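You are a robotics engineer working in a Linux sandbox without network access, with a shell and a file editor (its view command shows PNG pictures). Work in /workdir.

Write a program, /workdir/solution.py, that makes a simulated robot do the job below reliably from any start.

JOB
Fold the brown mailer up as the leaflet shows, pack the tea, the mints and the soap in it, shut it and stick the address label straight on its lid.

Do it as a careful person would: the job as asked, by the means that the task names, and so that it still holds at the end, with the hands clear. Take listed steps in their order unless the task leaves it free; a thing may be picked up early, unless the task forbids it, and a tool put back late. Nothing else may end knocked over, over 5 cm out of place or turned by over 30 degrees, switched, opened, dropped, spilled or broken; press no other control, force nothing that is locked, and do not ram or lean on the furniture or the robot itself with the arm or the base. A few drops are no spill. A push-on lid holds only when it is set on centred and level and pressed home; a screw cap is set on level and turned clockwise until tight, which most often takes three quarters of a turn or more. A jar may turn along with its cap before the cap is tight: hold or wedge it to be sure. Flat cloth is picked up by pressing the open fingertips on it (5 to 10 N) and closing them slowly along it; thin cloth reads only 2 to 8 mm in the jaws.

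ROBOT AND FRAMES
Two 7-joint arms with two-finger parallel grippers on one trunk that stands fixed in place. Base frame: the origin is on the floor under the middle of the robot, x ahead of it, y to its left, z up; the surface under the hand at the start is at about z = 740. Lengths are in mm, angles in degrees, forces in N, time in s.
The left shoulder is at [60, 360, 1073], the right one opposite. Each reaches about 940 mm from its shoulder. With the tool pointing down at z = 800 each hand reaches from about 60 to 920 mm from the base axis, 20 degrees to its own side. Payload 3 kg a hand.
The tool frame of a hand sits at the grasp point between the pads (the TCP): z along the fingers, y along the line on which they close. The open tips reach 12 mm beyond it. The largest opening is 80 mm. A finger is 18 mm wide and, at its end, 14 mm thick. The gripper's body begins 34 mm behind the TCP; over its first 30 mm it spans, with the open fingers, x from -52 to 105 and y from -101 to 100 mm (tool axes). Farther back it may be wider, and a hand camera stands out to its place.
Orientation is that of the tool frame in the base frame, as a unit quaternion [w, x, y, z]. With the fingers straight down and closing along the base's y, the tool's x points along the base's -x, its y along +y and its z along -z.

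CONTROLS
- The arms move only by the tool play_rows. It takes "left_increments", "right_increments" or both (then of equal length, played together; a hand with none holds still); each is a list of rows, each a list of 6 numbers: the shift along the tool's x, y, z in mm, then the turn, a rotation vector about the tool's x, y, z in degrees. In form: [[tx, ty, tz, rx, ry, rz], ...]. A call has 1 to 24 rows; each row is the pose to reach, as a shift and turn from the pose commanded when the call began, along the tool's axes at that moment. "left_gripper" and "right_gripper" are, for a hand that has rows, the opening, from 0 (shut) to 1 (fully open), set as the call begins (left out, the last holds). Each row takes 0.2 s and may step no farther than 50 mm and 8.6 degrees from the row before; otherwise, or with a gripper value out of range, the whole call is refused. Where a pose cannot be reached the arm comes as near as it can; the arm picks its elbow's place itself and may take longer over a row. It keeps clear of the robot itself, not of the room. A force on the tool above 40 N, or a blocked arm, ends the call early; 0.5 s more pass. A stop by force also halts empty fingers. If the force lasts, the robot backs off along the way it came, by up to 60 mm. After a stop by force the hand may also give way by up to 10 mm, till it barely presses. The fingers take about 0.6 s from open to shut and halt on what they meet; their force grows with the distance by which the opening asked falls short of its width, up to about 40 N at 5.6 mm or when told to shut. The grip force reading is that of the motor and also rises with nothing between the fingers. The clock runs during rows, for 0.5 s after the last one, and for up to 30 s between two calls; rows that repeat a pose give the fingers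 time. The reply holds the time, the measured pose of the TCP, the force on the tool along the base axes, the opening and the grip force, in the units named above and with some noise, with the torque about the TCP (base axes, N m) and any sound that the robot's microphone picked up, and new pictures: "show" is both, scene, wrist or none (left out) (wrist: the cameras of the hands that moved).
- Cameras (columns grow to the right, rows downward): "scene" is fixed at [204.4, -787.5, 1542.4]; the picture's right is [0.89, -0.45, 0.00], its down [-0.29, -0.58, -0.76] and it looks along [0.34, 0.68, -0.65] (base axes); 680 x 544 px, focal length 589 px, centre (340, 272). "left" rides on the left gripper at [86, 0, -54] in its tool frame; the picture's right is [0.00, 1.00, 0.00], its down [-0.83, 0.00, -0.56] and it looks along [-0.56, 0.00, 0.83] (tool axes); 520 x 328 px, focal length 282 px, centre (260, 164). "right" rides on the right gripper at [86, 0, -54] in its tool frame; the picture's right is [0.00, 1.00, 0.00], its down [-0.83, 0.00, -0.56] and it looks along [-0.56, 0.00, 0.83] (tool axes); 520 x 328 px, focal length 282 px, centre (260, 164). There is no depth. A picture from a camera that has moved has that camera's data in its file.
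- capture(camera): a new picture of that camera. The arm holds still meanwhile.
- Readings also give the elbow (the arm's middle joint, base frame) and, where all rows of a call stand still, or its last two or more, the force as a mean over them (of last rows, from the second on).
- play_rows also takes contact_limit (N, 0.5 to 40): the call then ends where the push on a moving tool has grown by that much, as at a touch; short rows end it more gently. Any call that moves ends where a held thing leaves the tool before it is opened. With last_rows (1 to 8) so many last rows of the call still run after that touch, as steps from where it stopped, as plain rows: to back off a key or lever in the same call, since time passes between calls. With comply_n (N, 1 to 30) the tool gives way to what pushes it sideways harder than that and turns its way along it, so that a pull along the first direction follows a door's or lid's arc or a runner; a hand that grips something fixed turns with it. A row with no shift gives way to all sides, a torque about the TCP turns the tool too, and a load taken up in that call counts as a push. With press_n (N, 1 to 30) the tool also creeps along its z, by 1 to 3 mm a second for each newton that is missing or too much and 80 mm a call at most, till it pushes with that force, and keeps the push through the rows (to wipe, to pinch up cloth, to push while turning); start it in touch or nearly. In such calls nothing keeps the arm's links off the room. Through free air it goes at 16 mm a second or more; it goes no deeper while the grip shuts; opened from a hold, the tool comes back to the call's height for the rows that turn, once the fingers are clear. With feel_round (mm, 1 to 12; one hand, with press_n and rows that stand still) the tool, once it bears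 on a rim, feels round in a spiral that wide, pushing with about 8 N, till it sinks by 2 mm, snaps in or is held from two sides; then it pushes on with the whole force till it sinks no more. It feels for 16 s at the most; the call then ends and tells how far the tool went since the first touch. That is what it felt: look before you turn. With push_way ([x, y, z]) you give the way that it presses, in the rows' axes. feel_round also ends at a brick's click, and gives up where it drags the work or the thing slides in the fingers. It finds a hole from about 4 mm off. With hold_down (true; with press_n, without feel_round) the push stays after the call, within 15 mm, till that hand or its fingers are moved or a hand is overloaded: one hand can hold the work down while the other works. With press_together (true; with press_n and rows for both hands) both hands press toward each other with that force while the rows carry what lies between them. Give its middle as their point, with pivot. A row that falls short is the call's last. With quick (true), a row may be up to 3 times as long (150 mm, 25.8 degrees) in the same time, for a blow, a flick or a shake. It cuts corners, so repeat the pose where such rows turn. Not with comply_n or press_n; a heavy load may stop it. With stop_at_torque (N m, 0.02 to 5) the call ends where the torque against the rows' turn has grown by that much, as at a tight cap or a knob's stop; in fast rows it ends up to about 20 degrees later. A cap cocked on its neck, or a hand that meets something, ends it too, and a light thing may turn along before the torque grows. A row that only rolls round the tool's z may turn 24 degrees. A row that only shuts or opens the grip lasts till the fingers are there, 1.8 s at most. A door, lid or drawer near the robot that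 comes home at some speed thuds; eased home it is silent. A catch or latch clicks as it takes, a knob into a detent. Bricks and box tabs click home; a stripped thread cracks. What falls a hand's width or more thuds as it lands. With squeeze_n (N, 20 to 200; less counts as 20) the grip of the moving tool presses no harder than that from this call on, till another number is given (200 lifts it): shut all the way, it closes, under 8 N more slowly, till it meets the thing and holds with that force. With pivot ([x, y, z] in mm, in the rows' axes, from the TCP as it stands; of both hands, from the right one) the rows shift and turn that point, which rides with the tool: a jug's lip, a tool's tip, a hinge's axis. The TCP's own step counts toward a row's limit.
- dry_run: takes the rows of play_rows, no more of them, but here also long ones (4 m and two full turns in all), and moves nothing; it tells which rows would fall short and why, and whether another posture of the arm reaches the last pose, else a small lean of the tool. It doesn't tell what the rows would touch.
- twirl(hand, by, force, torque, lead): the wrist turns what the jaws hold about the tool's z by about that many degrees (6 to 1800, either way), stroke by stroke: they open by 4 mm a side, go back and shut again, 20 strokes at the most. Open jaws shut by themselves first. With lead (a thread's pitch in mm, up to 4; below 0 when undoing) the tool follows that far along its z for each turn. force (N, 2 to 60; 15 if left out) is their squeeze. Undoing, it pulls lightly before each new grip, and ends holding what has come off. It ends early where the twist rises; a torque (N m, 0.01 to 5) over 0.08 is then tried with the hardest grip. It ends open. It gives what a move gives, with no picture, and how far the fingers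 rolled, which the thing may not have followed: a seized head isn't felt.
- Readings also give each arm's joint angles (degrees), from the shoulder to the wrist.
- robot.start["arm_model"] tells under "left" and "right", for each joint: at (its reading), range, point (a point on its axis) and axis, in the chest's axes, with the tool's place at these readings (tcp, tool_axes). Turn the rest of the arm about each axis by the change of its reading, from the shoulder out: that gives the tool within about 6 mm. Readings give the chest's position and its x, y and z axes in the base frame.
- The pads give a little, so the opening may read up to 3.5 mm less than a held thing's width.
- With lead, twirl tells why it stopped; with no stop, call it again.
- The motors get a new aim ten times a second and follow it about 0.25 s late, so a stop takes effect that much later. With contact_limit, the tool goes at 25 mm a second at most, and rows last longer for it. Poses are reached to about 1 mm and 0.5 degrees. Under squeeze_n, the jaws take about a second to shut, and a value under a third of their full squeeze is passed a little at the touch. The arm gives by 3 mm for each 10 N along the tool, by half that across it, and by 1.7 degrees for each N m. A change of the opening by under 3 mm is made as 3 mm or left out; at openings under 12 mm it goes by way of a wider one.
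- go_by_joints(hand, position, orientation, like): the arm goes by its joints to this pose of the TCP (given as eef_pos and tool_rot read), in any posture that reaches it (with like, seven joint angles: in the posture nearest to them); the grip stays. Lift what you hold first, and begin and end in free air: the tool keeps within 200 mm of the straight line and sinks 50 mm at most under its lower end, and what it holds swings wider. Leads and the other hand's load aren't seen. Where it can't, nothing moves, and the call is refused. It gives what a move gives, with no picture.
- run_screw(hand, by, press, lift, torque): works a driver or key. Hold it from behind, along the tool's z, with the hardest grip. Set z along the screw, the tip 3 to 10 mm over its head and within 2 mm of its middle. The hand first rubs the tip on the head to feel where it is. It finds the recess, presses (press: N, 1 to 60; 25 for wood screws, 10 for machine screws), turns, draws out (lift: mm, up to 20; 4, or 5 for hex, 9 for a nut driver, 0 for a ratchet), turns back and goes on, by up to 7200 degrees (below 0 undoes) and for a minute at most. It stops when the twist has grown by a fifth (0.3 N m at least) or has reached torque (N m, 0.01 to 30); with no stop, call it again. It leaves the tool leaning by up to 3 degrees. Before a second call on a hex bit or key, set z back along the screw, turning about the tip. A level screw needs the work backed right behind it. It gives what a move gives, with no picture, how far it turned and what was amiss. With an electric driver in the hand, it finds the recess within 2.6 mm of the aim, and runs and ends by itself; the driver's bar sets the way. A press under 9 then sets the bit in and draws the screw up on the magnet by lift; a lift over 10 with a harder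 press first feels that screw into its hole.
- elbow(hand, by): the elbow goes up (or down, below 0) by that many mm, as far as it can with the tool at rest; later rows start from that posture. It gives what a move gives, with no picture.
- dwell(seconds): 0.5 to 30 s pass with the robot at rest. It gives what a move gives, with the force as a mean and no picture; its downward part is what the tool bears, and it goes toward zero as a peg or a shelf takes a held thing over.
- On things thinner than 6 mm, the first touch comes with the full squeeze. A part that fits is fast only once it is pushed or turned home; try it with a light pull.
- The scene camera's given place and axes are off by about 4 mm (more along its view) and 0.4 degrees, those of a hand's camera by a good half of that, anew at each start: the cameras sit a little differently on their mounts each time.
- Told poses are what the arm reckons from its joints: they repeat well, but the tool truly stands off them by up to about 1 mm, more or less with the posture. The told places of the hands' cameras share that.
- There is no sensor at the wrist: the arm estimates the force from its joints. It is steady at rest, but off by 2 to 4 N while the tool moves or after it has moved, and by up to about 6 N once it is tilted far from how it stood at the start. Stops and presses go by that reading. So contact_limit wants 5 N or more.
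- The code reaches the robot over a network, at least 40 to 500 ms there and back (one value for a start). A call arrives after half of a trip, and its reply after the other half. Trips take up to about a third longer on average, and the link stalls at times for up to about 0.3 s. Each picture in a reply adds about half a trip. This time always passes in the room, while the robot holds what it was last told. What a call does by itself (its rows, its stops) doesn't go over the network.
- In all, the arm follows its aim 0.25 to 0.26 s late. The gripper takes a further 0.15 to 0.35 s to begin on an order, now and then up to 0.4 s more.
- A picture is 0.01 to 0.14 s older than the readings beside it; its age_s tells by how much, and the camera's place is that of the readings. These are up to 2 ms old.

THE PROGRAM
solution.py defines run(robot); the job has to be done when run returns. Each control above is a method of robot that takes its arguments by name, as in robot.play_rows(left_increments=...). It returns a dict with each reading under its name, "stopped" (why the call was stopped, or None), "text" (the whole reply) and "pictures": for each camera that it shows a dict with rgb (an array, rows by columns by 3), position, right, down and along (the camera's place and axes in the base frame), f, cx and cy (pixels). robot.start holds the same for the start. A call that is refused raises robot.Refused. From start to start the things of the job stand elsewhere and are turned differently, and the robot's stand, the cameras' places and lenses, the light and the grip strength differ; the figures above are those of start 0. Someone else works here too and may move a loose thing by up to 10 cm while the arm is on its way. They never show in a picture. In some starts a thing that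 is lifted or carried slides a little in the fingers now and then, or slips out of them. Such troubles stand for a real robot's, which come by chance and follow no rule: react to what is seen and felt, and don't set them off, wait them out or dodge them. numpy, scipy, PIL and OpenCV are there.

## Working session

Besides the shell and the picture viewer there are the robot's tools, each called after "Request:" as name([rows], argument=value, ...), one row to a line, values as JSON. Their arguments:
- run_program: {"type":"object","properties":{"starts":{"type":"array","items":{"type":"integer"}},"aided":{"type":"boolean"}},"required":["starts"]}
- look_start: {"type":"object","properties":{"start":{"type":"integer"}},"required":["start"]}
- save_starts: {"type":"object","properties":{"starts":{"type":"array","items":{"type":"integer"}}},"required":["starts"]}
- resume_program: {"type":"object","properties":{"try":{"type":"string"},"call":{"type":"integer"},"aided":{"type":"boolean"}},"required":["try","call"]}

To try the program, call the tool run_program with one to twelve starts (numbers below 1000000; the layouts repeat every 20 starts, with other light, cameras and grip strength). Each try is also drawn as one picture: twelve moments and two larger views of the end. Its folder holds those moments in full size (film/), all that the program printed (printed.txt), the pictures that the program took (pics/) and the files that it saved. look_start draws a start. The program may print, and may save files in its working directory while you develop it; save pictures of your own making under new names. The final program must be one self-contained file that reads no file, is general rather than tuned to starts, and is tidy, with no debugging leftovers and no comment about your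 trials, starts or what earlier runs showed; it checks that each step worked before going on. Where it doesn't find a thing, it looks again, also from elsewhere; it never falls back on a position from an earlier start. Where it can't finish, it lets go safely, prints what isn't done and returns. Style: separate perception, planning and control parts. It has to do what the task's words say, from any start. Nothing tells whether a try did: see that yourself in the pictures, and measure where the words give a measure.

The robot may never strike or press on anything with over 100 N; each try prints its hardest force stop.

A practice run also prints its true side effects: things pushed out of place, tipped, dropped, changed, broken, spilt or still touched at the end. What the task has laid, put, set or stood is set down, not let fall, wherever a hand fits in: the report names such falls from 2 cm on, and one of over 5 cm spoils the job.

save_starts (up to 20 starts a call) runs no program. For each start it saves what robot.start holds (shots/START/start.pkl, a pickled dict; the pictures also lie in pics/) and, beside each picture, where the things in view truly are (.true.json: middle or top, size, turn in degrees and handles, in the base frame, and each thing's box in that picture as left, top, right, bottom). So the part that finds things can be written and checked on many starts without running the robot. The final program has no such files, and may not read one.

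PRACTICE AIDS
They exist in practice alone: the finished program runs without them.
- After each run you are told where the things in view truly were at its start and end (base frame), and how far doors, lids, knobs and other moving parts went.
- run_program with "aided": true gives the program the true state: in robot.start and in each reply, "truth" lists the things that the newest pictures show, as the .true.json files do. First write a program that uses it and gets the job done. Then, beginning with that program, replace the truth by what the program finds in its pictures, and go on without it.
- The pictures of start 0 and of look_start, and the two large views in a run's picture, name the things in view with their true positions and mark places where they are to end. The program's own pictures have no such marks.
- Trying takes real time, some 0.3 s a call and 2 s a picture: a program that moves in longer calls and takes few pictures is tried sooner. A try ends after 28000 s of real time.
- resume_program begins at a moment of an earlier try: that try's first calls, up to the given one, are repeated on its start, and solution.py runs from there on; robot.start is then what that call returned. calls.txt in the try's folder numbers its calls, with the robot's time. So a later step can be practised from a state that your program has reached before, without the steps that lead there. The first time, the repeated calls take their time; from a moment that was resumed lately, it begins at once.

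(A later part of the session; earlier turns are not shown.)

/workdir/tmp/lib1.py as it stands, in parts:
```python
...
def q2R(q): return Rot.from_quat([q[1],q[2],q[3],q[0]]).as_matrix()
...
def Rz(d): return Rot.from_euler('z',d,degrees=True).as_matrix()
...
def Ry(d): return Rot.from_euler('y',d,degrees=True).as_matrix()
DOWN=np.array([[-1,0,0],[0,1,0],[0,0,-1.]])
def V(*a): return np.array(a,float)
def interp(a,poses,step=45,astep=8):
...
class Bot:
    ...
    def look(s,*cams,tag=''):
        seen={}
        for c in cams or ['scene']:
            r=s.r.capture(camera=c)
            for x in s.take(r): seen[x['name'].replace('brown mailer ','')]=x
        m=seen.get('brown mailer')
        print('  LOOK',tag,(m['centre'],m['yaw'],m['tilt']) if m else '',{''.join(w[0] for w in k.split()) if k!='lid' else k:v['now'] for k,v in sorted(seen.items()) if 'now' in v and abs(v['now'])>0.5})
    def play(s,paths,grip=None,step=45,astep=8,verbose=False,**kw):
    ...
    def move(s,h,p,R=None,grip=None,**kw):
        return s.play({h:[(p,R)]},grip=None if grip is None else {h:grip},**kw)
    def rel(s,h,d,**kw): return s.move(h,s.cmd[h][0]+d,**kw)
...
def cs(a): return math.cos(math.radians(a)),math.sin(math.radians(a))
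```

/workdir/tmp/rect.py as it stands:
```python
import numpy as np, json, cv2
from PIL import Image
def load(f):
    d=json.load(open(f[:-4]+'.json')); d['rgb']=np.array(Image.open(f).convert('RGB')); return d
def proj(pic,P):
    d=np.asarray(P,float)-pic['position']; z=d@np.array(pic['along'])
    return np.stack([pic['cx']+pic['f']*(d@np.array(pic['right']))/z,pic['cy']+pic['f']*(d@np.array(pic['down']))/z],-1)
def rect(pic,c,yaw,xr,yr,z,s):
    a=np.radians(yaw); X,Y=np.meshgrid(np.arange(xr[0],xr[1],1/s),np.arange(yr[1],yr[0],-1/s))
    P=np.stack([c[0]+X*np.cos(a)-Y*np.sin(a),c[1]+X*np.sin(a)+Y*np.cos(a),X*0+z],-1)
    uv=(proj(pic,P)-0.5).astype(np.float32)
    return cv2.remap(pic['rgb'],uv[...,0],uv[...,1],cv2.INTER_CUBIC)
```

Request:
run_program(starts=[11], aided=true)

```text
start 11: the program ran to its end; ended at 84 s after 37 calls; force stops 0; side effects: wo box back is still touched; picture: runs/010_start11/film.png
truly, at the start (base frame, mm): brown mailer middle [407.0, 16.0, 741.0], turned -90.0 degrees; tea middle [563.0, 431.0, 750.0], turned -11.0 degrees; brown mailer inside top [411.0, 16.0, 743.0], turned -90.0 degrees; mints middle [336.0, 398.0, 749.0], turned 92.0 degrees; soap middle [454.0, 432.0, 750.0], turned 101.0 degrees; address label middle [492.0, -289.0, 815.0], turned -120.0 degrees; brown mailer right outer wall middle [406.0, -120.0, 741.0], turned to 0.0 degrees (shut 90.0, open 0.0); brown mailer right wall top middle [406.0, -155.0, 741.0], turned to 0.0 degrees (shut 90.0, open 0.0); brown mailer right back ear middle [499.0, -112.0, 741.0], turned to 0.0 degrees (shut 90.0, open 0.0); brown mailer right front ear middle [313.0, -110.0, 741.0], turned to -0.0 degrees (shut 90.0, open 0.0); brown mailer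 back wall middle [501.0, 16.0, 741.0], turned to -0.0 degrees (shut 90.0, open 0.0); brown mailer front wall middle [313.0, 17.0, 741.0], turned to 0.0 degrees (shut 90.0, open 0.0); brown mailer right inner wall middle [405.0, -191.0, 741.0], turned to 0.0 degrees (shut 90.0, open 0.0); brown mailer left inner wall middle [409.0, 224.0, 741.0], turned to 0.0 degrees (shut 90.0, open 0.0); brown mailer right lid wing middle [593.0, -101.0, 741.0], turned to 0.0 degrees (shut 90.0, open 0.0); brown mailer left wall top middle [408.0, 188.0, 741.0], turned to 0.0 degrees (shut 90.0, open 0.0)
truly, at the end (base frame, mm): brown mailer middle [374.0, 15.0, 742.0], turned -90.0 degrees; tea middle [563.0, 431.0, 750.0], turned -11.0 degrees; brown mailer inside top [378.0, 15.0, 743.0], turned -90.0 degrees; mints middle [336.0, 398.0, 749.0], turned 92.0 degrees; soap middle [454.0, 432.0, 750.0], turned 101.0 degrees; address label middle [492.0, -289.0, 815.0], turned -120.0 degrees; brown mailer back wall middle [468.0, 15.0, 741.0], turned to 0.3 degrees (shut 90.0, open 0.0); brown mailer front wall middle [280.0, 15.0, 742.0], turned to -1.3 degrees (shut 90.0, open 0.0); brown mailer lid middle [560.0, 14.0, 741.0], turned to 0.0 degrees (shut 90.0, open 0.0); brown mailer right front ear middle [281.0, -112.0, 742.0], turned to 0.0 degrees (shut 90.0, open 0.0); brown mailer right back ear middle [466.0, -113.0, 742.0], turned to 0.0 degrees (shut 90.0, open 0.0); brown mailer left back ear middle [467.0, 142.0, 742.0], turned to 0.0 degrees (shut 90.0, open 0.0); brown mailer right lid wing middle [561.0, -102.0, 742.0], turned to 0.0 degrees (shut 90.0, open 0.0); brown mailer left lid wing middle [561.0, 130.0, 742.0], turned to 0.0 degrees (shut 90.0, open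 0.0); brown mailer right outer wall middle [373.0, -121.0, 742.0], turned to 0.1 degrees (shut 90.0, open 0.0); brown mailer left outer wall middle [374.0, 151.0, 742.0], turned to 0.1 degrees (shut 90.0, open 0.0)
truly, parts that move: brown mailer right outer wall turns from 90 (shut) to 0 (open) degrees: 0 at the start, 0 to 0.1 on the way, 0.1 at the end; brown mailer right wall top turns from 90 (shut) to 0 (open) degrees: 0 at the start, 0 to 0 on the way, 0 at the end; brown mailer right back ear turns from 90 (shut) to 0 (open) degrees: 0 at the start, 0 to 0 on the way, 0 at the end; brown mailer right front ear turns from 90 (shut) to 0 (open) degrees: -0 at the start, -0 to -0 on the way, 0 at the end; brown mailer back wall turns from 90 (shut) to 0 (open) degrees: -0 at the start, -0 to 0.9 on the way, 0.3 at the end; brown mailer front wall turns from 90 (shut) to 0 (open) degrees: 0 at the start, -4.4 to 0 on the way, -1.3 at the end; brown mailer right inner wall turns from 90 (shut) to 0 (open) degrees: 0 at the start, 0 to 0 on the way, -0 at the end; brown mailer left inner wall turns from 90 (shut) to 0 (open) degrees: 0 at the start, 0 to 0 on the way, 0 at the end
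.0, 12.1] w=80.0 g=0.0
  LOOK  ([374.0, 15.0, 742.0], -90.0, 0) {}
   t=18.9 right p=[214.2 -25.4 805.4] err=[ 0.5 -0.4 -0.5] rerr=[-0.1 -0.1 -0. ] F=[2.8, 1.2, 0.7] w=0.0 g=34.2
   TXT ["right hand out of reach, approached as far as the arm can: row 2 (row 2: the arm would meet the robot's body; short by 11.0 mm and 0.0 degrees)"]
   t=20.2 right p=[222.2 -25.2 750. ] err=[-1.5 -0.2 11.1] rerr=[-0.1 -0.   0.2] F=[-0.2, 1.1, 0.7] w=0.0 g=33.8
   t=21.8 right p=[239.2 -24.2 750.6] err=[-4.5  0.8 11.7] rerr=[0.1 0.3 0.3] F=[-7.0, 0.4, 1.3] w=0.0 g=33.5
   t=23.3 right p=[242.4 -24.5 762. ] err=[-1.4  0.5 11.3] rerr=[-0.1  0.1  0.2] F=[0.6, 0.1, -0.4] w=0.0 g=33.8
  LOOK held 5 ([374.0, 15.0, 742.0], -90.0, 0) {'fw': -1.5}
   TXT ["right hand out of reach, approached as far as the arm can: row 4 (row 4: the arm would meet the robot's body; short by 5.0 mm and 0.0 degrees)"]
   t=25.4 right p=[221.9 -25.2 749.2] err=[ 3.8 -0.2 13.3] rerr=[-0.1 -0.   0.2] F=[1.8, 0.6, 0.5] w=0.0 g=33.9
  LOOK free 5 ([374.0, 15.0, 742.0], -90.0, 0) {'fw': -1.5}
   t=29.1 right p=[247.5 -24.8 769.1] err=[ 3.2  0.2 13.6] rerr=[0.1 0.1 0.3] F=[0.9, 2.5, -0.7] w=0.0 g=33.7
  LOOK held 10 ([374.0, 15.0, 742.0], -90.0, 0) {'fw': -1.4}
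   t=31.3 right p=[221.1 -25.2 753.2] err=[ 3.4 -0.2 13.8] rerr=[-0.1 -0.   0.2] F=[1.2, 1.7, 0.3] w=0.0 g=33.7
  LOOK free 10 ([374.0, 15.0, 742.0], -90.0, 0) {'fw': -1.4}
   t=35.7 right p=[249.9 -24.9 778.2] err=[ 3.4  0.1 13.4] rerr=[-0.1  0.1  0.2] F=[0.3, 1.7, -1.6] w=0.0 g=33.9
  LOOK held 20 ([374.0, 15.0, 742.0], -90.0, 0) {'fw': -1.4}
   t=37.9 right p=[221.3 -25.2 760.1] err=[ 4.  -0.2 13.6] rerr=[-0.1 -0.   0.2] F=[2.1, 2.1, 0.3] w=0.0 g=34.0
  LOOK free 20 ([374.0, 15.0, 742.0], -90.0, 0) {'fw': -1.4}
   t=44.3 right p=[261.8 -25.1 798.3] err=[ 3.  -0.1 13.1] rerr=[-0.1  0.1  0.2] F=[-0.1, 2.7, -0.8] w=0.0 g=34.4
  LOOK held 45 ([374.0, 15.0, 742.0], -90.0, 0) {'fw': -1.4}
   t=46.9 right p=[222.3 -25.1 777.9] err=[ 3.2 -0.1 13.8] rerr=[-0.  -0.1  0.1] F=[1.7, 2.1, 0.7] w=0.0 g=33.1
  LOOK free 45 ([374.0, 15.0, 742.0], -90.0, 0) {'fw': -1.4}
   t=58.4 right p=[299.9 -24.3 815.5] err=[ 2.7  0.7 13.1] rerr=[-0.  -0.   0.1] F=[0.1, 1.7, -0.3] w=0.0 g=34.1
  LOOK held 90 ([374.0, 15.0, 742.0], -90.0, 0) {'fw': -1.3}
   t=62.0 right p=[235.5 -25.2 807.1] err=[ 4.  -0.2 13.7] rerr=[ 0.  -0.1  0. ] F=[1.5, 2.4, -0.6] w=0.0 g=33.8
  LOOK free 90 ([374.0, 15.0, 742.0], -90.0, 0) {'fw': -1.3}
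  LOOK 20s ([374.0, 15.0, 742.0], -90.0, 0) {'fw': -1.3}
```

```bash
cd /workdir && head -6 runs/010_start11/printed.txt; head -8 runs/010_start11/calls.txt; cat tmp/lib1.py > solution.py; cat >> solution.py <<'E'
def run(robot):
    b=Bot(robot)
    hx=374-61.5; y=-45
    b.move('right',[290,-200,900],Rz(90)@DOWN,grip=0)
    R=Ry(-30)@Rz(179)@DOWN
    def tcp(x,z): return V(x,y,z)-R@V(9,0,12)   # leading corner at (x,z)
    b.move('right',tcp(hx-75,820),R,verbose=True)
    b.move('right',tcp(hx-75,734),R,verbose=True)
    b.move('right',tcp(hx-55,734),R,verbose=True,step=5)
    def at(a,r=55,off=1.5):
        c,s=cs(a); return tcp(hx-r*c-off*s,741.5+r*s-off*c)
    for a in (5,10,20,45,90):
        b.play({'right':[(at(x),R) for x in np.linspace(0,a,max(2,a//5))]},step=5,verbose=True)
        b.look(tag=f'held {a}')
        if a<90:
            b.play({'right':[(at(x),R) for x in np.linspace(a,0,max(2,a//10))]+[(tcp(hx-55,734),R)]},step=15,verbose=True)
        else:
            b.play({'right':[(at(x),R) for x in np.linspace(a,15,max(2,a//10))]},step=15,verbose=True)
        b.look(tag=f'free {a}')
    robot.dwell(seconds=20); b.look(tag='20s')
E
```

```text
   t=9.4 left p=[499.3  16.  760.4] err=[-0.7  0.   0.4] rerr=[ 0.1 -0.2 -0.2] F=[1.5, 0.3, -1.0] w=80.0 g=0.2
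   t=12.0 left p=[500.3  15.6 757. ] err=[ 0.3 -0.4  6. ] rerr=[-0.3 -0.3 -0.3] F=[-3.4, 2.4, 14.8] w=80.0 g=0.0
   t=14.3 left p=[484.3  15.3 757. ] err=[ 4.3 -0.7  6. ] rerr=[-0.3 -0.8  0. ] F=[5.8, -0.1, 11.9] w=80.0 g=0.0
   t=16.5 left p=[464.4  15.3 757.1] err=[ 4.4 -0.7  6.1] rerr=[-0.3 -0.8  0. ] F=[5.5, 1.0, 12.1] w=80.0 g=0.0
  LOOK  ([374.0, 15.0, 742.0], -90.0, 0) {}
   t=18.9 right p=[214.2 -25.4 805.4] err=[ 0.5 -0.4 -0.5] rerr=[-0.1 -0.1 -0. ] F=[2.8, 1.2, 0.7] w=0.0 g=34.2
1 6.7 s play_rows
2 8.3 s play_rows
3 9.4 s play_rows
4 12.0 s play_rows
5 14.3 s play_rows
6 16.5 s play_rows
7 16.9 s capture
8 18.9 s play_rows
```

Request:
resume_program(try="010_start11", call=7, aided=true)

```text
start 11: the program ran to its end; ended at 81 s after 27 calls; force stops 0; side effects: wo box is still touched; wo box back is still touched; picture: runs/011_start11/film.png
truly, at the start (base frame, mm): brown mailer middle [407.0, 16.0, 741.0], turned -90.0 degrees; tea middle [563.0, 431.0, 750.0], turned -11.0 degrees; brown mailer inside top [411.0, 16.0, 743.0], turned -90.0 degrees; mints middle [336.0, 398.0, 749.0], turned 92.0 degrees; soap middle [454.0, 432.0, 750.0], turned 101.0 degrees; address label middle [492.0, -289.0, 815.0], turned -120.0 degrees; brown mailer right outer wall middle [406.0, -120.0, 741.0], turned to 0.0 degrees (shut 90.0, open 0.0); brown mailer right wall top middle [406.0, -155.0, 741.0], turned to 0.0 degrees (shut 90.0, open 0.0); brown mailer right back ear middle [499.0, -112.0, 741.0], turned to 0.0 degrees (shut 90.0, open 0.0); brown mailer right front ear middle [313.0, -110.0, 741.0], turned to -0.0 degrees (shut 90.0, open 0.0); brown mailer back wall middle [501.0, 16.0, 741.0], turned to -0.0 degrees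 (shut 90.0, open 0.0); brown mailer front wall middle [313.0, 17.0, 741.0], turned to 0.0 degrees (shut 90.0, open 0.0); brown mailer right inner wall middle [405.0, -191.0, 741.0], turned to 0.0 degrees (shut 90.0, open 0.0); brown mailer left inner wall middle [409.0, 224.0, 741.0], turned to 0.0 degrees (shut 90.0, open 0.0); brown mailer right lid wing middle [593.0, -101.0, 741.0], turned to 0.0 degrees (shut 90.0, open 0.0); brown mailer left wall top middle [408.0, 188.0, 741.0], turned to 0.0 degrees (shut 90.0, open 0.0)
truly, at the end (base frame, mm): brown mailer middle [405.0, 18.0, 742.0], turned -89.0 degrees; tea middle [563.0, 431.0, 750.0], turned -11.0 degrees; brown mailer inside top [409.0, 18.0, 743.0], turned -89.0 degrees; mints middle [336.0, 398.0, 749.0], turned 92.0 degrees; soap middle [454.0, 432.0, 750.0], turned 101.0 degrees; address label middle [492.0, -289.0, 815.0], turned -120.0 degrees; brown mailer back wall middle [499.0, 20.0, 743.0], turned to 3.3 degrees (shut 90.0, open 0.0); brown mailer front wall middle [311.0, 15.0, 742.0], turned to 0.4 degrees (shut 90.0, open 0.0); brown mailer right front ear middle [315.0, -112.0, 742.0], turned to 0.0 degrees (shut 90.0, open 0.0); brown mailer lid middle [591.0, 22.0, 749.0], turned to -0.1 degrees (shut 90.0, open 0.0); brown mailer left back ear middle [494.0, 147.0, 743.0], turned to 0.0 degrees (shut 90.0, open 0.0); brown mailer right outer wall middle [408.0, -118.0, 742.0], turned to 0.1 degrees (shut 90.0, open 0.0); brown mailer left outer wall middle [401.0, 154.0, 742.0], turned to 0.1 degrees (shut 90.0, open 0.0); brown mailer right lid wing middle [595.0, -94.0, 749.0], turned to 0.1 degrees (shut 90.0, open 0.0); brown mailer left lid wing middle [589.0, 139.0, 749.0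], turned to 0.1 degrees (shut 90.0, open 0.0); brown mailer right wall top middle [409.0, -154.0, 742.0], turned to -0.0 degrees (shut 90.0, open 0.0)
truly, parts that move: brown mailer right outer wall turns from 90 (shut) to 0 (open) degrees: 0 at the start, 0 to 2.8 on the way, 0.1 at the end; brown mailer right wall top turns from 90 (shut) to 0 (open) degrees: 0 at the start, 0 to 0 on the way, -0 at the end; brown mailer right back ear turns from 90 (shut) to 0 (open) degrees: 0 at the start, 0 to 0 on the way, 0 at the end; brown mailer right front ear turns from 90 (shut) to 0 (open) degrees: -0 at the start, -0 to -0 on the way, 0 at the end; brown mailer back wall turns from 90 (shut) to 0 (open) degrees: -0 at the start, -0 to 18.6 on the way, 3.3 at the end; brown mailer front wall turns from 90 (shut) to 0 (open) degrees: 0 at the start, 0 to 12.8 on the way, 0.4 at the end; brown mailer right inner wall turns from 90 (shut) to 0 (open) degrees: 0 at the start, 0 to 0 on the way, -0 at the end; brown mailer left inner wall turns from 90 (shut) to 0 (open) degrees: 0 at the start, 0 to 0 on the way, 0 at the end
   t=23.6 right p=[224.  -44.9 825.7] err=[ 0.3 -0.1 -0.2] rerr=[-0.2 -0.5  0. ] F=[2.0, 2.0, 1.0] w=0.0 g=34.2
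   t=24.8 right p=[224.9 -45.1 739. ] err=[ 1.2 -0.3 -0.9] rerr=[ 0.  -0.6 -0.3] F=[0.3, 2.9, 0.5] w=0.0 g=34.3
   t=26.5 right p=[242.5 -45.1 739.4] err=[-1.2 -0.3 -0.5] rerr=[-0.  -0.4  0. ] F=[-6.2, 2.0, 0.0] w=0.0 g=33.8
   t=27.9 right p=[243.2 -45.1 749.9] err=[-0.6 -0.3 -0.8] rerr=[-0.  -0.4  0. ] F=[-4.2, 3.5, -1.6] w=0.0 g=34.1
  LOOK held 5 ([375.0, 15.0, 747.0], -90.0, 5) {'bw': 5.2, 'fw': 1.5}
   t=29.9 right p=[242.6 -45.3 739.6] err=[-1.1 -0.5 -0.3] rerr=[ 0.1 -0.4  0.1] F=[-4.6, 1.8, -0.4] w=0.0 g=34.2
  LOOK free 5 ([374.0, 15.0, 744.0], -90.0, 2) {'bw': 2.1, 'fw': 1.5}
   t=32.1 right p=[244.  -45.3 754.9] err=[-0.3 -0.5 -0.6] rerr=[-0.1 -0.4 -0.1] F=[-2.4, 4.2, -0.8] w=0.0 g=34.3
  LOOK held 10 ([375.0, 15.0, 749.0], -90.0, 7) {'bw': 6.5, 'fw': 2.0}
   t=34.1 right p=[242.8 -45.3 739.4] err=[-0.9 -0.5 -0.5] rerr=[-0.  -0.5  0. ] F=[-5.1, 2.3, 0.9] w=0.0 g=34.3
  LOOK free 10 ([374.0, 15.0, 744.0], -90.0, 2) {'bw': 1.9, 'fw': 2.0}
   t=37.1 right p=[245.6 -45.1 764.6] err=[-0.9 -0.3 -0.2] rerr=[-0.1 -0.4  0.1] F=[-7.2, 2.6, -0.6] w=0.0 g=34.0
  LOOK held 20 ([375.0, 15.0, 751.0], -90.0, 9) {'bw': 9.0, 'fw': 3.4}
   t=39.2 right p=[242.6 -45.1 739.5] err=[-1.1 -0.3 -0.4] rerr=[-0.  -0.5 -0.1] F=[-4.7, 2.8, 1.4] w=0.0 g=33.9
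  LOOK free 20 ([375.0, 15.0, 743.0], -90.0, 2) {'bw': 1.8, 'fw': 2.3}
   t=44.2 right p=[255.  -44.8 785.6] err=[-3.8  0.   0.4] rerr=[-0.  -0.5  0.4] F=[-13.5, 0.0, 1.5] w=0.0 g=33.5
  LOOK held 45 ([380.0, 15.0, 756.0], -90.0, 14) {'bw': 13.5, 'fw': 9.4, 'low': 1.1, 'row': 1.2}
   t=46.6 right p=[244.3 -45.1 739.7] err=[ 0.6 -0.3 -0.2] rerr=[ 0.  -0.4 -0.2] F=[0.0, 3.4, 1.6] w=0.0 g=34.3
  LOOK free 45 ([378.0, 15.0, 743.0], -90.0, 1) {'bw': 0.9, 'fw': 1.8, 'low': 0.8, 'row': 0.8}
   t=56.1 right p=[292.6 -45.1 804.1] err=[-4.6 -0.3  1.7] rerr=[-0.  -0.6  0.4] F=[-15.1, -0.3, 4.7] w=0.0 g=33.1
  LOOK held 90 ([411.0, 18.0, 761.0], -88.0, 19) {'bw': 18.6, 'fw': 12.8, 'low': 2.7, 'row': 2.8}
   t=59.3 right p=[245.8 -45.2 759.6] err=[ 0.6 -0.4 -0.6] rerr=[-0.1 -0.5 -0.3] F=[0.6, 1.8, 1.5] w=0.0 g=34.0
  LOOK free 90 ([405.0, 18.0, 742.0], -89.0, 0) {'bw': 3.3}
  LOOK 20s ([405.0, 18.0, 742.0], -89.0, 0) {'bw': 3.3}
```

```bash
cd /workdir && cat tmp/lib1.py > solution.py; cat >> solution.py <<'E'
def run(robot):
    b=Bot(robot)
    b.rel('left',V(0,0,15))
    hx=374-61.5; y=-55
    RL=Ry(35)@Rz(-179)@DOWN
    b.move('left',[hx+28,40,775],RL,verbose=True)
    b.move('left',[hx+28,40,760],RL,verbose=True)
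    b.move('left',[hx+28,40,749],RL,step=1,verbose=True)
    b.move('right',[230,-200,900],Rz(90)@DOWN,grip=0)
    R=Ry(-35)@Rz(179)@DOWN
    def tcp(x,z): return V(x,y,z)-R@V(9,0,12)   # leading corner at (x,z)
    b.move('right',tcp(hx-75,820),R,verbose=True)
    b.move('right',tcp(hx-75,736),R,verbose=True)
    b.move('right',tcp(hx-55,736),R,verbose=True,step=5)
    def at(a,r=55,off=1.5):
        c,s=cs(a); return tcp(hx-r*c-off*s,741.5+r*s-off*c)
    for a in (10,20,30,45,90):
        b.play({'right':[(at(x),R) for x in np.linspace(0,a,max(2,a//5))]},step=5,verbose=True)
        b.look(tag=f'held {a}')
        if a<90:
            b.play({'right':[(at(x),R) for x in np.linspace(a,0,max(2,a//10))]+[(tcp(hx-55,736),R)]},step=15,verbose=True)
        else:
            b.play({'right':[(at(x),R) for x in np.linspace(a,15,max(2,a//10))]},step=15,verbose=True)
        b.look(tag=f'free {a}')
    robot.dwell(seconds=20); b.look(tag='20s')
E
```

```text
(no output)
```

Request:
resume_program(try="010_start11", call=7, aided=true)

```text
start 11: the program ran to its end; ended at 92 s after 31 calls; force stops 2, the hardest at 82 N; side effects: wo box is still touched; picture: runs/012_start11/film.png
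truly, at the start (base frame, mm): brown mailer middle [407.0, 16.0, 741.0], turned -90.0 degrees; tea middle [563.0, 431.0, 750.0], turned -11.0 degrees; brown mailer inside top [411.0, 16.0, 743.0], turned -90.0 degrees; mints middle [336.0, 398.0, 749.0], turned 92.0 degrees; soap middle [454.0, 432.0, 750.0], turned 101.0 degrees; address label middle [492.0, -289.0, 815.0], turned -120.0 degrees; brown mailer right outer wall middle [406.0, -120.0, 741.0], turned to 0.0 degrees (shut 90.0, open 0.0); brown mailer right wall top middle [406.0, -155.0, 741.0], turned to 0.0 degrees (shut 90.0, open 0.0); brown mailer right back ear middle [499.0, -112.0, 741.0], turned to 0.0 degrees (shut 90.0, open 0.0); brown mailer right front ear middle [313.0, -110.0, 741.0], turned to -0.0 degrees (shut 90.0, open 0.0); brown mailer back wall middle [501.0, 16.0, 741.0], turned to -0.0 degrees (shut 90.0, open 0.0); brown mailer front wall middle [313.0, 17.0, 741.0], turned to 0.0 degrees (shut 90.0, open 0.0); brown mailer right inner wall middle [405.0, -191.0, 741.0], turned to 0.0 degrees (shut 90.0, open 0.0); brown mailer left inner wall middle [409.0, 224.0, 741.0], turned to 0.0 degrees (shut 90.0, open 0.0); brown mailer right lid wing middle [593.0, -101.0, 741.0], turned to 0.0 degrees (shut 90.0, open 0.0); brown mailer left wall top middle [408.0, 188.0, 741.0], turned to 0.0 degrees (shut 90.0, open 0.0)
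truly, at the end (base frame, mm): brown mailer middle [375.0, 19.0, 742.0], turned -91.0 degrees; tea middle [563.0, 431.0, 750.0], turned -11.0 degrees; brown mailer inside top [378.0, 19.0, 743.0], turned -91.0 degrees; mints middle [336.0, 398.0, 749.0], turned 92.0 degrees; soap middle [454.0, 432.0, 750.0], turned 101.0 degrees; address label middle [492.0, -289.0, 815.0], turned -120.0 degrees; brown mailer front wall middle [281.0, 20.0, 741.0], turned to -0.0 degrees (shut 90.0, open 0.0); brown mailer right front ear middle [280.0, -107.0, 742.0], turned to 1.4 degrees (shut 90.0, open 0.0); brown mailer left front ear middle [284.0, 148.0, 742.0], turned to 0.6 degrees (shut 90.0, open 0.0); brown mailer left outer wall middle [377.0, 155.0, 742.0], turned to 0.0 degrees (shut 90.0, open 0.0); brown mailer back wall middle [469.0, 17.0, 741.0], turned to -0.0 degrees (shut 90.0, open 0.0); brown mailer right outer wall middle [372.0, -117.0, 742.0], turned to 0.2 degrees (shut 90.0, open 0.0); brown mailer left wall top middle [377.0, 191.0, 742.0], turned to -0.0 degrees (shut 90.0, open 0.0); brown mailer right wall top middle [372.0, -153.0, 742.0], turned to -0.0 degrees (shut 90.0, open 0.0); brown mailer left back ear middle [469.0, 145.0, 742.0], turned to 0.0 degrees (shut 90.0, open 0.0); brown mailer right inner wall middle [371.0, -188.0, 742.0], turned to -0.0 degrees (shut 90.0, open 0.0)
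truly, parts that move: brown mailer right outer wall turns from 90 (shut) to 0 (open) degrees: 0 at the start, 0 to 0.2 on the way, 0.2 at the end; brown mailer right wall top turns from 90 (shut) to 0 (open) degrees: 0 at the start, 0 to 0 on the way, -0 at the end; brown mailer right back ear turns from 90 (shut) to 0 (open) degrees: 0 at the start, 0 to 0 on the way, 0 at the end; brown mailer right front ear turns from 90 (shut) to 0 (open) degrees: -0 at the start, -0 to 2 on the way, 1.4 at the end; brown mailer back wall turns from 90 (shut) to 0 (open) degrees: -0 at the start, -0 to 2.3 on the way, -0 at the end; brown mailer front wall turns from 90 (shut) to 0 (open) degrees: 0 at the start, -13.5 to 0 on the way, -0 at the end; brown mailer right inner wall turns from 90 (shut) to 0 (open) degrees: 0 at the start, 0 to 0 on the way, -0 at the end; brown mailer left inner wall turns from 90 (shut) to 0 (open) degrees: 0 at the start, 0 to 0 on the way, -0 at the end
9.4 -123.8  852.2] err=[ 86.2 -69.   27.5] rerr=[ 12.8   6.8 -68.9] F=[1.0, 1.7, 0.7] w=0.0 g=33.5
   TXT ['stopped in row 2 (right hand): the force on the tool passed its limit at 82 N (the readings are from after the stop) (hand on the other arm); the commanded pose is now the measured one']
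   t=30.1 right p=[ 310.3 -114.2  813.1] err=[0. 0. 0.] rerr=[0. 0. 0.] F=[0.7, 3.1, 1.0] w=9.5 g=3.0
   t=35.9 right p=[247.4 -58.9 751.3] err=[ 4.2 -4.1 10.6] rerr=[-0.3 -0.7 -0.2] F=[9.1, -7.2, 25.9] w=0.5 g=2.6
   t=37.3 right p=[242.7 -55.1 755.5] err=[-1.1 -0.3  1.3] rerr=[-0.1  0.2  0.2] F=[-0.4, 1.7, 0.4] w=0.0 g=0.3
  LOOK held 10 ([373.0, 18.0, 742.0], -91.0, 0) {'fw': -1.1, 'rfe': 1.3}
   t=39.3 right p=[243.2 -55.4 749.3] err=[-0.  -0.6  8.6] rerr=[-0.1 -0.2  0. ] F=[-2.0, 4.1, 22.4] w=0.0 g=0.0
  LOOK free 10 ([373.0, 19.0, 745.0], -91.0, 2) {'bw': 2.2, 'fw': -12.4, 'rfe': 1.5}
   t=42.1 right p=[245.7 -54.8 764.7] err=[-0.3  0.   1.1] rerr=[-0.1  0.4  0.1] F=[0.9, 1.7, 1.0] w=0.0 g=0.0
  LOOK held 20 ([374.0, 19.0, 742.0], -91.0, 0) {'rfe': 1.4}
   t=44.3 right p=[243.5 -55.1 749.5] err=[ 0.3 -0.3  8.8] rerr=[ 0.  -0.2  0. ] F=[0.8, 4.7, 22.7] w=0.0 g=0.7
  LOOK free 20 ([373.0, 19.0, 745.0], -91.0, 2) {'bw': 2.1, 'fw': -12.2, 'lfe': 0.6, 'rfe': 1.5}
   t=47.9 right p=[249.1 -55.1 773.4] err=[-0.8 -0.3  1. ] rerr=[-0.1  0.4  0.1] F=[1.5, 1.9, -0.8] w=0.0 g=0.1
  LOOK held 30 ([374.0, 19.0, 742.0], -91.0, 0) {'lfe': 0.6, 'rfe': 1.4}
   t=50.0 right p=[243.2 -54.6 749.5] err=[-0.   0.2  8.8] rerr=[ 0.  -0.3  0. ] F=[1.2, 4.1, 22.4] w=0.0 g=0.1
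  LOOK free 30 ([373.0, 19.0, 744.0], -91.0, 2) {'bw': 2.1, 'fw': -11.9, 'lfe': 0.6, 'rfe': 1.5}
   t=54.8 right p=[257.6 -55.3 784.6] err=[-0.7 -0.5  0.6] rerr=[-0.1  0.3  0.1] F=[0.5, 1.8, 0.8] w=0.0 g=0.2
  LOOK held 45 ([374.0, 19.0, 742.0], -91.0, 0) {'lfe': 0.6, 'rfe': 1.4}
   t=57.2 right p=[243.  -54.6 749.3] err=[-0.2  0.2  8.6] rerr=[ 0.  -0.3  0. ] F=[0.8, 4.1, 22.5] w=0.0 g=0.1
  LOOK free 45 ([374.0, 19.0, 744.0], -91.0, 2) {'bw': 2.0, 'fw': -11.2, 'lfe': 0.6, 'rfe': 1.5}
   t=66.4 right p=[296.2 -54.6 801.6] err=[-0.5  0.2  0.4] rerr=[-0.1  0.3  0.1] F=[-1.2, 1.8, -0.8] w=0.0 g=0.1
  LOOK held 90 ([374.0, 19.0, 742.0], -91.0, 0) {'lfe': 0.6, 'rfe': 1.4}
   t=69.6 right p=[243.7 -54.8 759.6] err=[-1.   0.   0.6] rerr=[-0.2  0.3 -0. ] F=[0.9, 2.4, 1.0] w=0.0 g=0.0
  LOOK free 90 ([374.0, 19.0, 742.0], -91.0, 0) {'lfe': 0.6, 'rfe': 1.4}
  LOOK 20s ([375.0, 19.0, 742.0], -91.0, 0) {'lfe': 0.6, 'rfe': 1.4}
```

```bash
cd /workdir
for g in osmesa egl; do MUJOCO_GL=$g timeout 60 python3 -c "
import mujoco; print(mujoco.__version__)
m=mujoco.MjModel.from_xml_string('<mujoco><worldbody><geom size=\"1\"/></worldbody></mujoco>'); d=mujoco.MjData(m)
r=mujoco.Renderer(m,100,100); r.update_scene(d); print(r.render().shape)" 2>&1 | tail -2; done; which gcc g++ cc; head -12 runs/012_start11/printed.txt
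```

```text
                                        ^^^^^^^^^^^^^^^^
AttributeError: 'NoneType' object has no attribute 'glGetError'
                         ^^^^^^^^^^^^^^^^^^^^^^^^^^^^^^
AttributeError: 'NoneType' object has no attribute 'eglQueryString'
   t=19.6 left p=[336.1  41.  770.4] err=[-4.4  1.  -4.6] rerr=[0.3 0.4 0.1] F=[0.1, -0.7, 0.3] w=80.0 g=0.2
   t=20.6 left p=[336.4  40.6 758. ] err=[-4.1  0.6 -2. ] rerr=[-0.   0.5  0.1] F=[-2.2, 1.6, 7.0] w=79.8 g=0.0
   TXT ['stopped in row 11 (left hand): the force on the tool passed its limit at 43 N (the readings are from after the stop); the commanded pose is now the measured one']
   t=23.6 left p=[336.9  40.7 757.7] err=[0. 0. 0.] rerr=[0. 0. 0.] F=[0.4, 0.2, 3.3] w=80.0 g=0.1
   TXT ['right hand out of reach, approached as far as the arm can: row 8 (row 8: joint 2, 4 at its end (1 is at the shoulder); short by 7.0 mm and 7.0 degrees)']
   TXT ['right hand out of reach, approached as far as the arm can: row 8 (row 8: the arm would meet the other arm; short by 6.0 mm and 3.0 degrees)']
   t=28.5 right p=[ 309.4 -123.8  852.2] err=[ 86.2 -69.   27.5] rerr=[ 12.8   6.8 -68.9] F=[1.0, 1.7, 0.7] w=0.0 g=33.5
   TXT ['stopped in row 2 (right hand): the force on the tool passed its limit at 82 N (the readings are from after the stop) (hand on the other arm); the commanded pose is now the measured one']
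   t=30.1 right p=[ 310.3 -114.2  813.1] err=[0. 0. 0.] rerr=[0. 0. 0.] F=[0.7, 3.1, 1.0] w=9.5 g=3.0
   t=35.9 right p=[247.4 -58.9 751.3] err=[ 4.2 -4.1 10.6] rerr=[-0.3 -0.7 -0.2] F=[9.1, -7.2, 25.9] w=0.5 g=2.6
   t=37.3 right p=[242.7 -55.1 755.5] err=[-1.1 -0.3  1.3] rerr=[-0.1  0.2  0.2] F=[-0.4, 1.7, 0.4] w=0.0 g=0.3
  LOOK held 10 ([373.0, 18.0, 742.0], -91.0, 0) {'fw': -1.1, 'rfe': 1.3}which: no gcc in (/usr/local/sbin:/usr/local/bin:/usr/sbin:/usr/bin:/sbin:/bin)
which: no g++ in (/usr/local/sbin:/usr/local/bin:/usr/sbin:/usr/bin:/sbin:/bin)
which: no cc in (/usr/local/sbin:/usr/local/bin:/usr/sbin:/usr/bin:/sbin:/bin)
```

```bash
mkdir -p /workdir/dev && cd /workdir && cat > dev/kin.py <<'E'
import numpy as np, math
from scipy.spatial.transform import Rotation as Rot
DH=[(0,333,0),(0,0,-90),(0,316,90),(82.5,0,90),(-82.5,384,-90),(0,0,90),(88,0,90)]
SIGN={'right':np.array([1,1,1,-1,1,-1,1.]),'left':np.array([-1,1,-1,-1,-1,-1,-1.])}
OFF={'right':np.array([0,0,0,0,0,180,45.]),'left':np.array([0,0,0,0,0,180,-45.])}
BASE={'right':np.array([60,-360,740.]),'left':np.array([60,360,740.])}
LO=np.array([-164,-99,-164,6,-164,-33,-209.]); HI=np.array([164,99,164,174,164,179,119.])
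def _rz(d):
    c,s=math.cos(math.radians(d)),math.sin(math.radians(d)); return np.array([[c,-s,0],[s,c,0],[0,0,1.]])
MOUNT={'right':_rz(-45+180),'left':_rz(45+180)}
def frames(h,r):
    q=np.radians(SIGN[h]*r+OFF[h]); T=np.eye(4); T[:3,3]=BASE[h]; out=[]
    for (a,d,al),t in zip(DH,q):
        ca,sa=math.cos(math.radians(al)),math.sin(math.radians(al)); c,s=math.cos(t),math.sin(t)
        T=T@np.array([[c,-s,0,a],[s*ca,c*ca,-sa,-sa*d],[s*sa,c*sa,ca,ca*d],[0,0,0,1]]); out.append(T)
    E=np.eye(4); E[:3,:3]=MOUNT[h]; E[2,3]=207
    out.append(T@E); return np.array(out)
def jac(h,F):
    z=F[:7,:3,2]*SIGN[h][:,None]; p=F[:7,:3,3]
    return np.vstack([np.cross(z,F[7,:3,3]-p).T/1000,z.T])
def ik(h,r,p,R,it=30,W=None,null=None):
    r=np.array(r,float); W=np.ones(7) if W is None else W
    for i in range(it):
        F=frames(h,r); e=np.r_[(p-F[7,:3,3])/1000,Rot.from_matrix(R@F[7,:3,:3].T).as_rotvec()]
        if np.linalg.norm(e)<1e-5: break
        J=jac(h,F); w=W.copy()
        for k in range(2):
            dq=np.degrees((w[:,None]*J.T)@np.linalg.solve(J@(w[:,None]*J.T)+1e-5*np.eye(6),e))
            hit=((r+dq>HI)|(r+dq<LO))&(w>1e-6)
            if not hit.any(): break
            w[hit]=1e-9
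        r=np.clip(r+dq*min(1,10/max(1e-9,np.abs(dq).max())),LO,HI)
    F=frames(h,r)
    return r,np.linalg.norm(p-F[7,:3,3]),np.degrees(np.linalg.norm(Rot.from_matrix(R@F[7,:3,:3].T).as_rotvec()))
def track(h,r,poses,**k):
    out=[]
    for p,R in poses:
        r,ep,ea=ik(h,r,p,R,**k); out.append((r,ep,ea))
    return out
E
cat > tmp/t3.py <<'E'
import sys; sys.path+=['dev','tmp']
from kin import *; from lib1 import *
import pickle
st=pickle.load(open('shots/13/start.pkl','rb'))
for h in ('left','right'):
    F=frames(h,np.array(st[h+'_joint angles'])); print(F[7].round(2),st[h+'_eef_pos'],F[3,:3,3],st[h+'_elbow'])
def sim(h,steps):
    r=np.array(st[h+'_joint angles']); P=(np.array(st[h+'_eef_pos']),q2R(st[h+'_tool_rot']))
    for p,R,real in steps:
        r=track(h,r,interp(P,[(p,R)],10,2))[-1][0]; P=(np.array(p,float),R); print(h,r.round(1),real)
sim('left',[([450,400,1050],DOWN,''),([520,150,950],DOWN,[10.6, 2.6, 13.8, 134.9, -1.0, 42.3, 25.2]),([520,150,950],Rz(-90)@DOWN,[8.4, 2.8, 16.0, 134.7, -1.2, 42.6, -64.7]),([520,30,985],Rz(-90)@DOWN,[15.2, 9.3, 20.8, 120.8, -4.3, 50.6, -51.5]),([520,150,950],Rz(-90)@DOWN,''),([520,150,950],DOWN,''),([520,150,950],Rz(90)@DOWN,[13.6, 2.7, 10.9, 135.0, -1.1, 42.1, 115.7])])
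sim('left',[([520,200,900],Rz(-90)@DOWN,''),([520,50,900],Rz(-179)@DOWN,''),([500,-119,800],Ry(25)@Rz(-179)@DOWN,''),([500,-119,758],Ry(25)@Rz(-179)@DOWN,[21.2, 57.9, 28.4, 83.2, -8.8, 61.9, -132.5])])
sim('right',[([290,-250,900],Ry(10)@DOWN,''),([320,-149,800],DOWN,''),([328,-149,753],DOWN,[7.0, 21.7, 16.7, 156.3, -64.4, 6.5, 86.8])])
E
python3 tmp/t3.py
```

```text
[[ -1.     0.     0.   615.02]
 [  0.     1.     0.   261.11]
 [ -0.     0.    -1.   985.79]
 [  0.     0.     0.     1.  ]] [615.0, 261.7, 985.4] [ 185.70572415  340.71236287 1373.81274569] [186.2, 340.9, 1374.1]
[[  -1.      0.     -0.    611.35]
 [   0.      1.     -0.   -246.95]
 [   0.     -0.     -1.    998.48]
 [   0.      0.      0.      1.  ]] [611.7, -246.4, 999.2] [ 179.46898036 -338.6573679  1376.20604345] [178.9, -338.9, 1375.9]
left [ -1.5 -26.1  -4.2 148.4  -2.2  57.6  -4.1] 
left [ 10.9   2.8  13.6 134.8  -1.   42.5  25.3] [10.6, 2.6, 13.8, 134.9, -1.0, 42.3, 25.2]
left [  8.5   2.9  16.1 134.8  -1.2  42.5 -64.6] [8.4, 2.8, 16.0, 134.7, -1.2, 42.6, -64.7]
left [ 15.3   9.3  20.9 120.8  -4.3  50.6 -51.3] [15.2, 9.3, 20.8, 120.8, -4.3, 50.6, -51.5]
left [  8.4   2.9  16.2 134.8  -1.2  42.5 -64.6] 
left [ 10.8   2.8  13.7 134.8  -1.   42.5  25.3] 
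left [ 13.3   2.8  11.3 134.8  -0.8  42.5 115.1] [13.6, 2.7, 10.9, 135.0, -1.1, 42.1, 115.7]
left [  5.6   6.2  13.4 139.8  -2.6  34.2 -69. ] 
left [   7.3   17.2   26.7  125.9  -12.1   39.3 -136.6] 
left [  20.9   53.3   28.7   84.1   -6.5   65.6 -132.4] 
left [  22.    57.9   27.4   82.3   -7.5   62.8 -132.9] [21.2, 57.9, 28.4, 83.2, -8.8, 61.9, -132.5]
right [ -6.7 -34.7  38.9 173.5  33.7  50.   -0.3] 
right [ -9.2   9.7  38.5 164.4 -36.9  10.   65.4] 
right [  9.   21.5  15.  156.5 -63.6   6.1  86.5] [7.0, 21.7, 16.7, 156.3, -64.4, 6.5, 86.8]
```

```bash
cd /workdir
cat >> tmp/rect.py <<'E'
def grid(im,xr,yr,s,st=10,gain=1.6):
    im=np.clip(im*gain,0,255).astype(np.uint8).copy()
    for x in range(int(np.ceil(xr[0]/st))*st,xr[1],st):
        for y in range(int(np.ceil(yr[0]/st))*st,yr[1],st):
            cv2.circle(im,(int((x-xr[0])*s),int((yr[1]-y)*s)),1,(255,0,0) if (x%50==0 or y%50==0) else (0,0,255),-1)
        if x%20==0: cv2.putText(im,str(x),(int((x-xr[0])*s)-10,10),0,0.35,(255,255,0),1)
    for y in range(int(np.ceil(yr[0]/20))*20,yr[1],20): cv2.putText(im,str(y),(0,int((yr[1]-y)*s)+4),0,0.35,(255,255,0),1)
    return im
E
python3 - <<'E'
import sys; sys.path.insert(0,'tmp')
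from rect import *
d='runs/004_start13/pics/'
out=[]
for f,c,sg in (('024',(520.6,151.2,951.4),-1),('034',(520.3,149.9,950.1),1)):
    p=load(d+f+'_right.png')
    X,Z=np.meshgrid(np.arange(-120,130,1/3),np.arange(200,-20,-1/3))
    P=np.stack([c[0]+sg*X,c[1]+0*X,c[2]+Z],-1)
    uv=(proj(p,P)-0.5).astype(np.float32)
    out.append(grid(cv2.remap(p['rgb'],uv[...,0],uv[...,1],cv2.INTER_CUBIC),(-120,130),(-20,200),3,gain=1.3))
Image.fromarray(np.hstack(out)).save('tmp/b.png')
E
```

```text
(no output)
```

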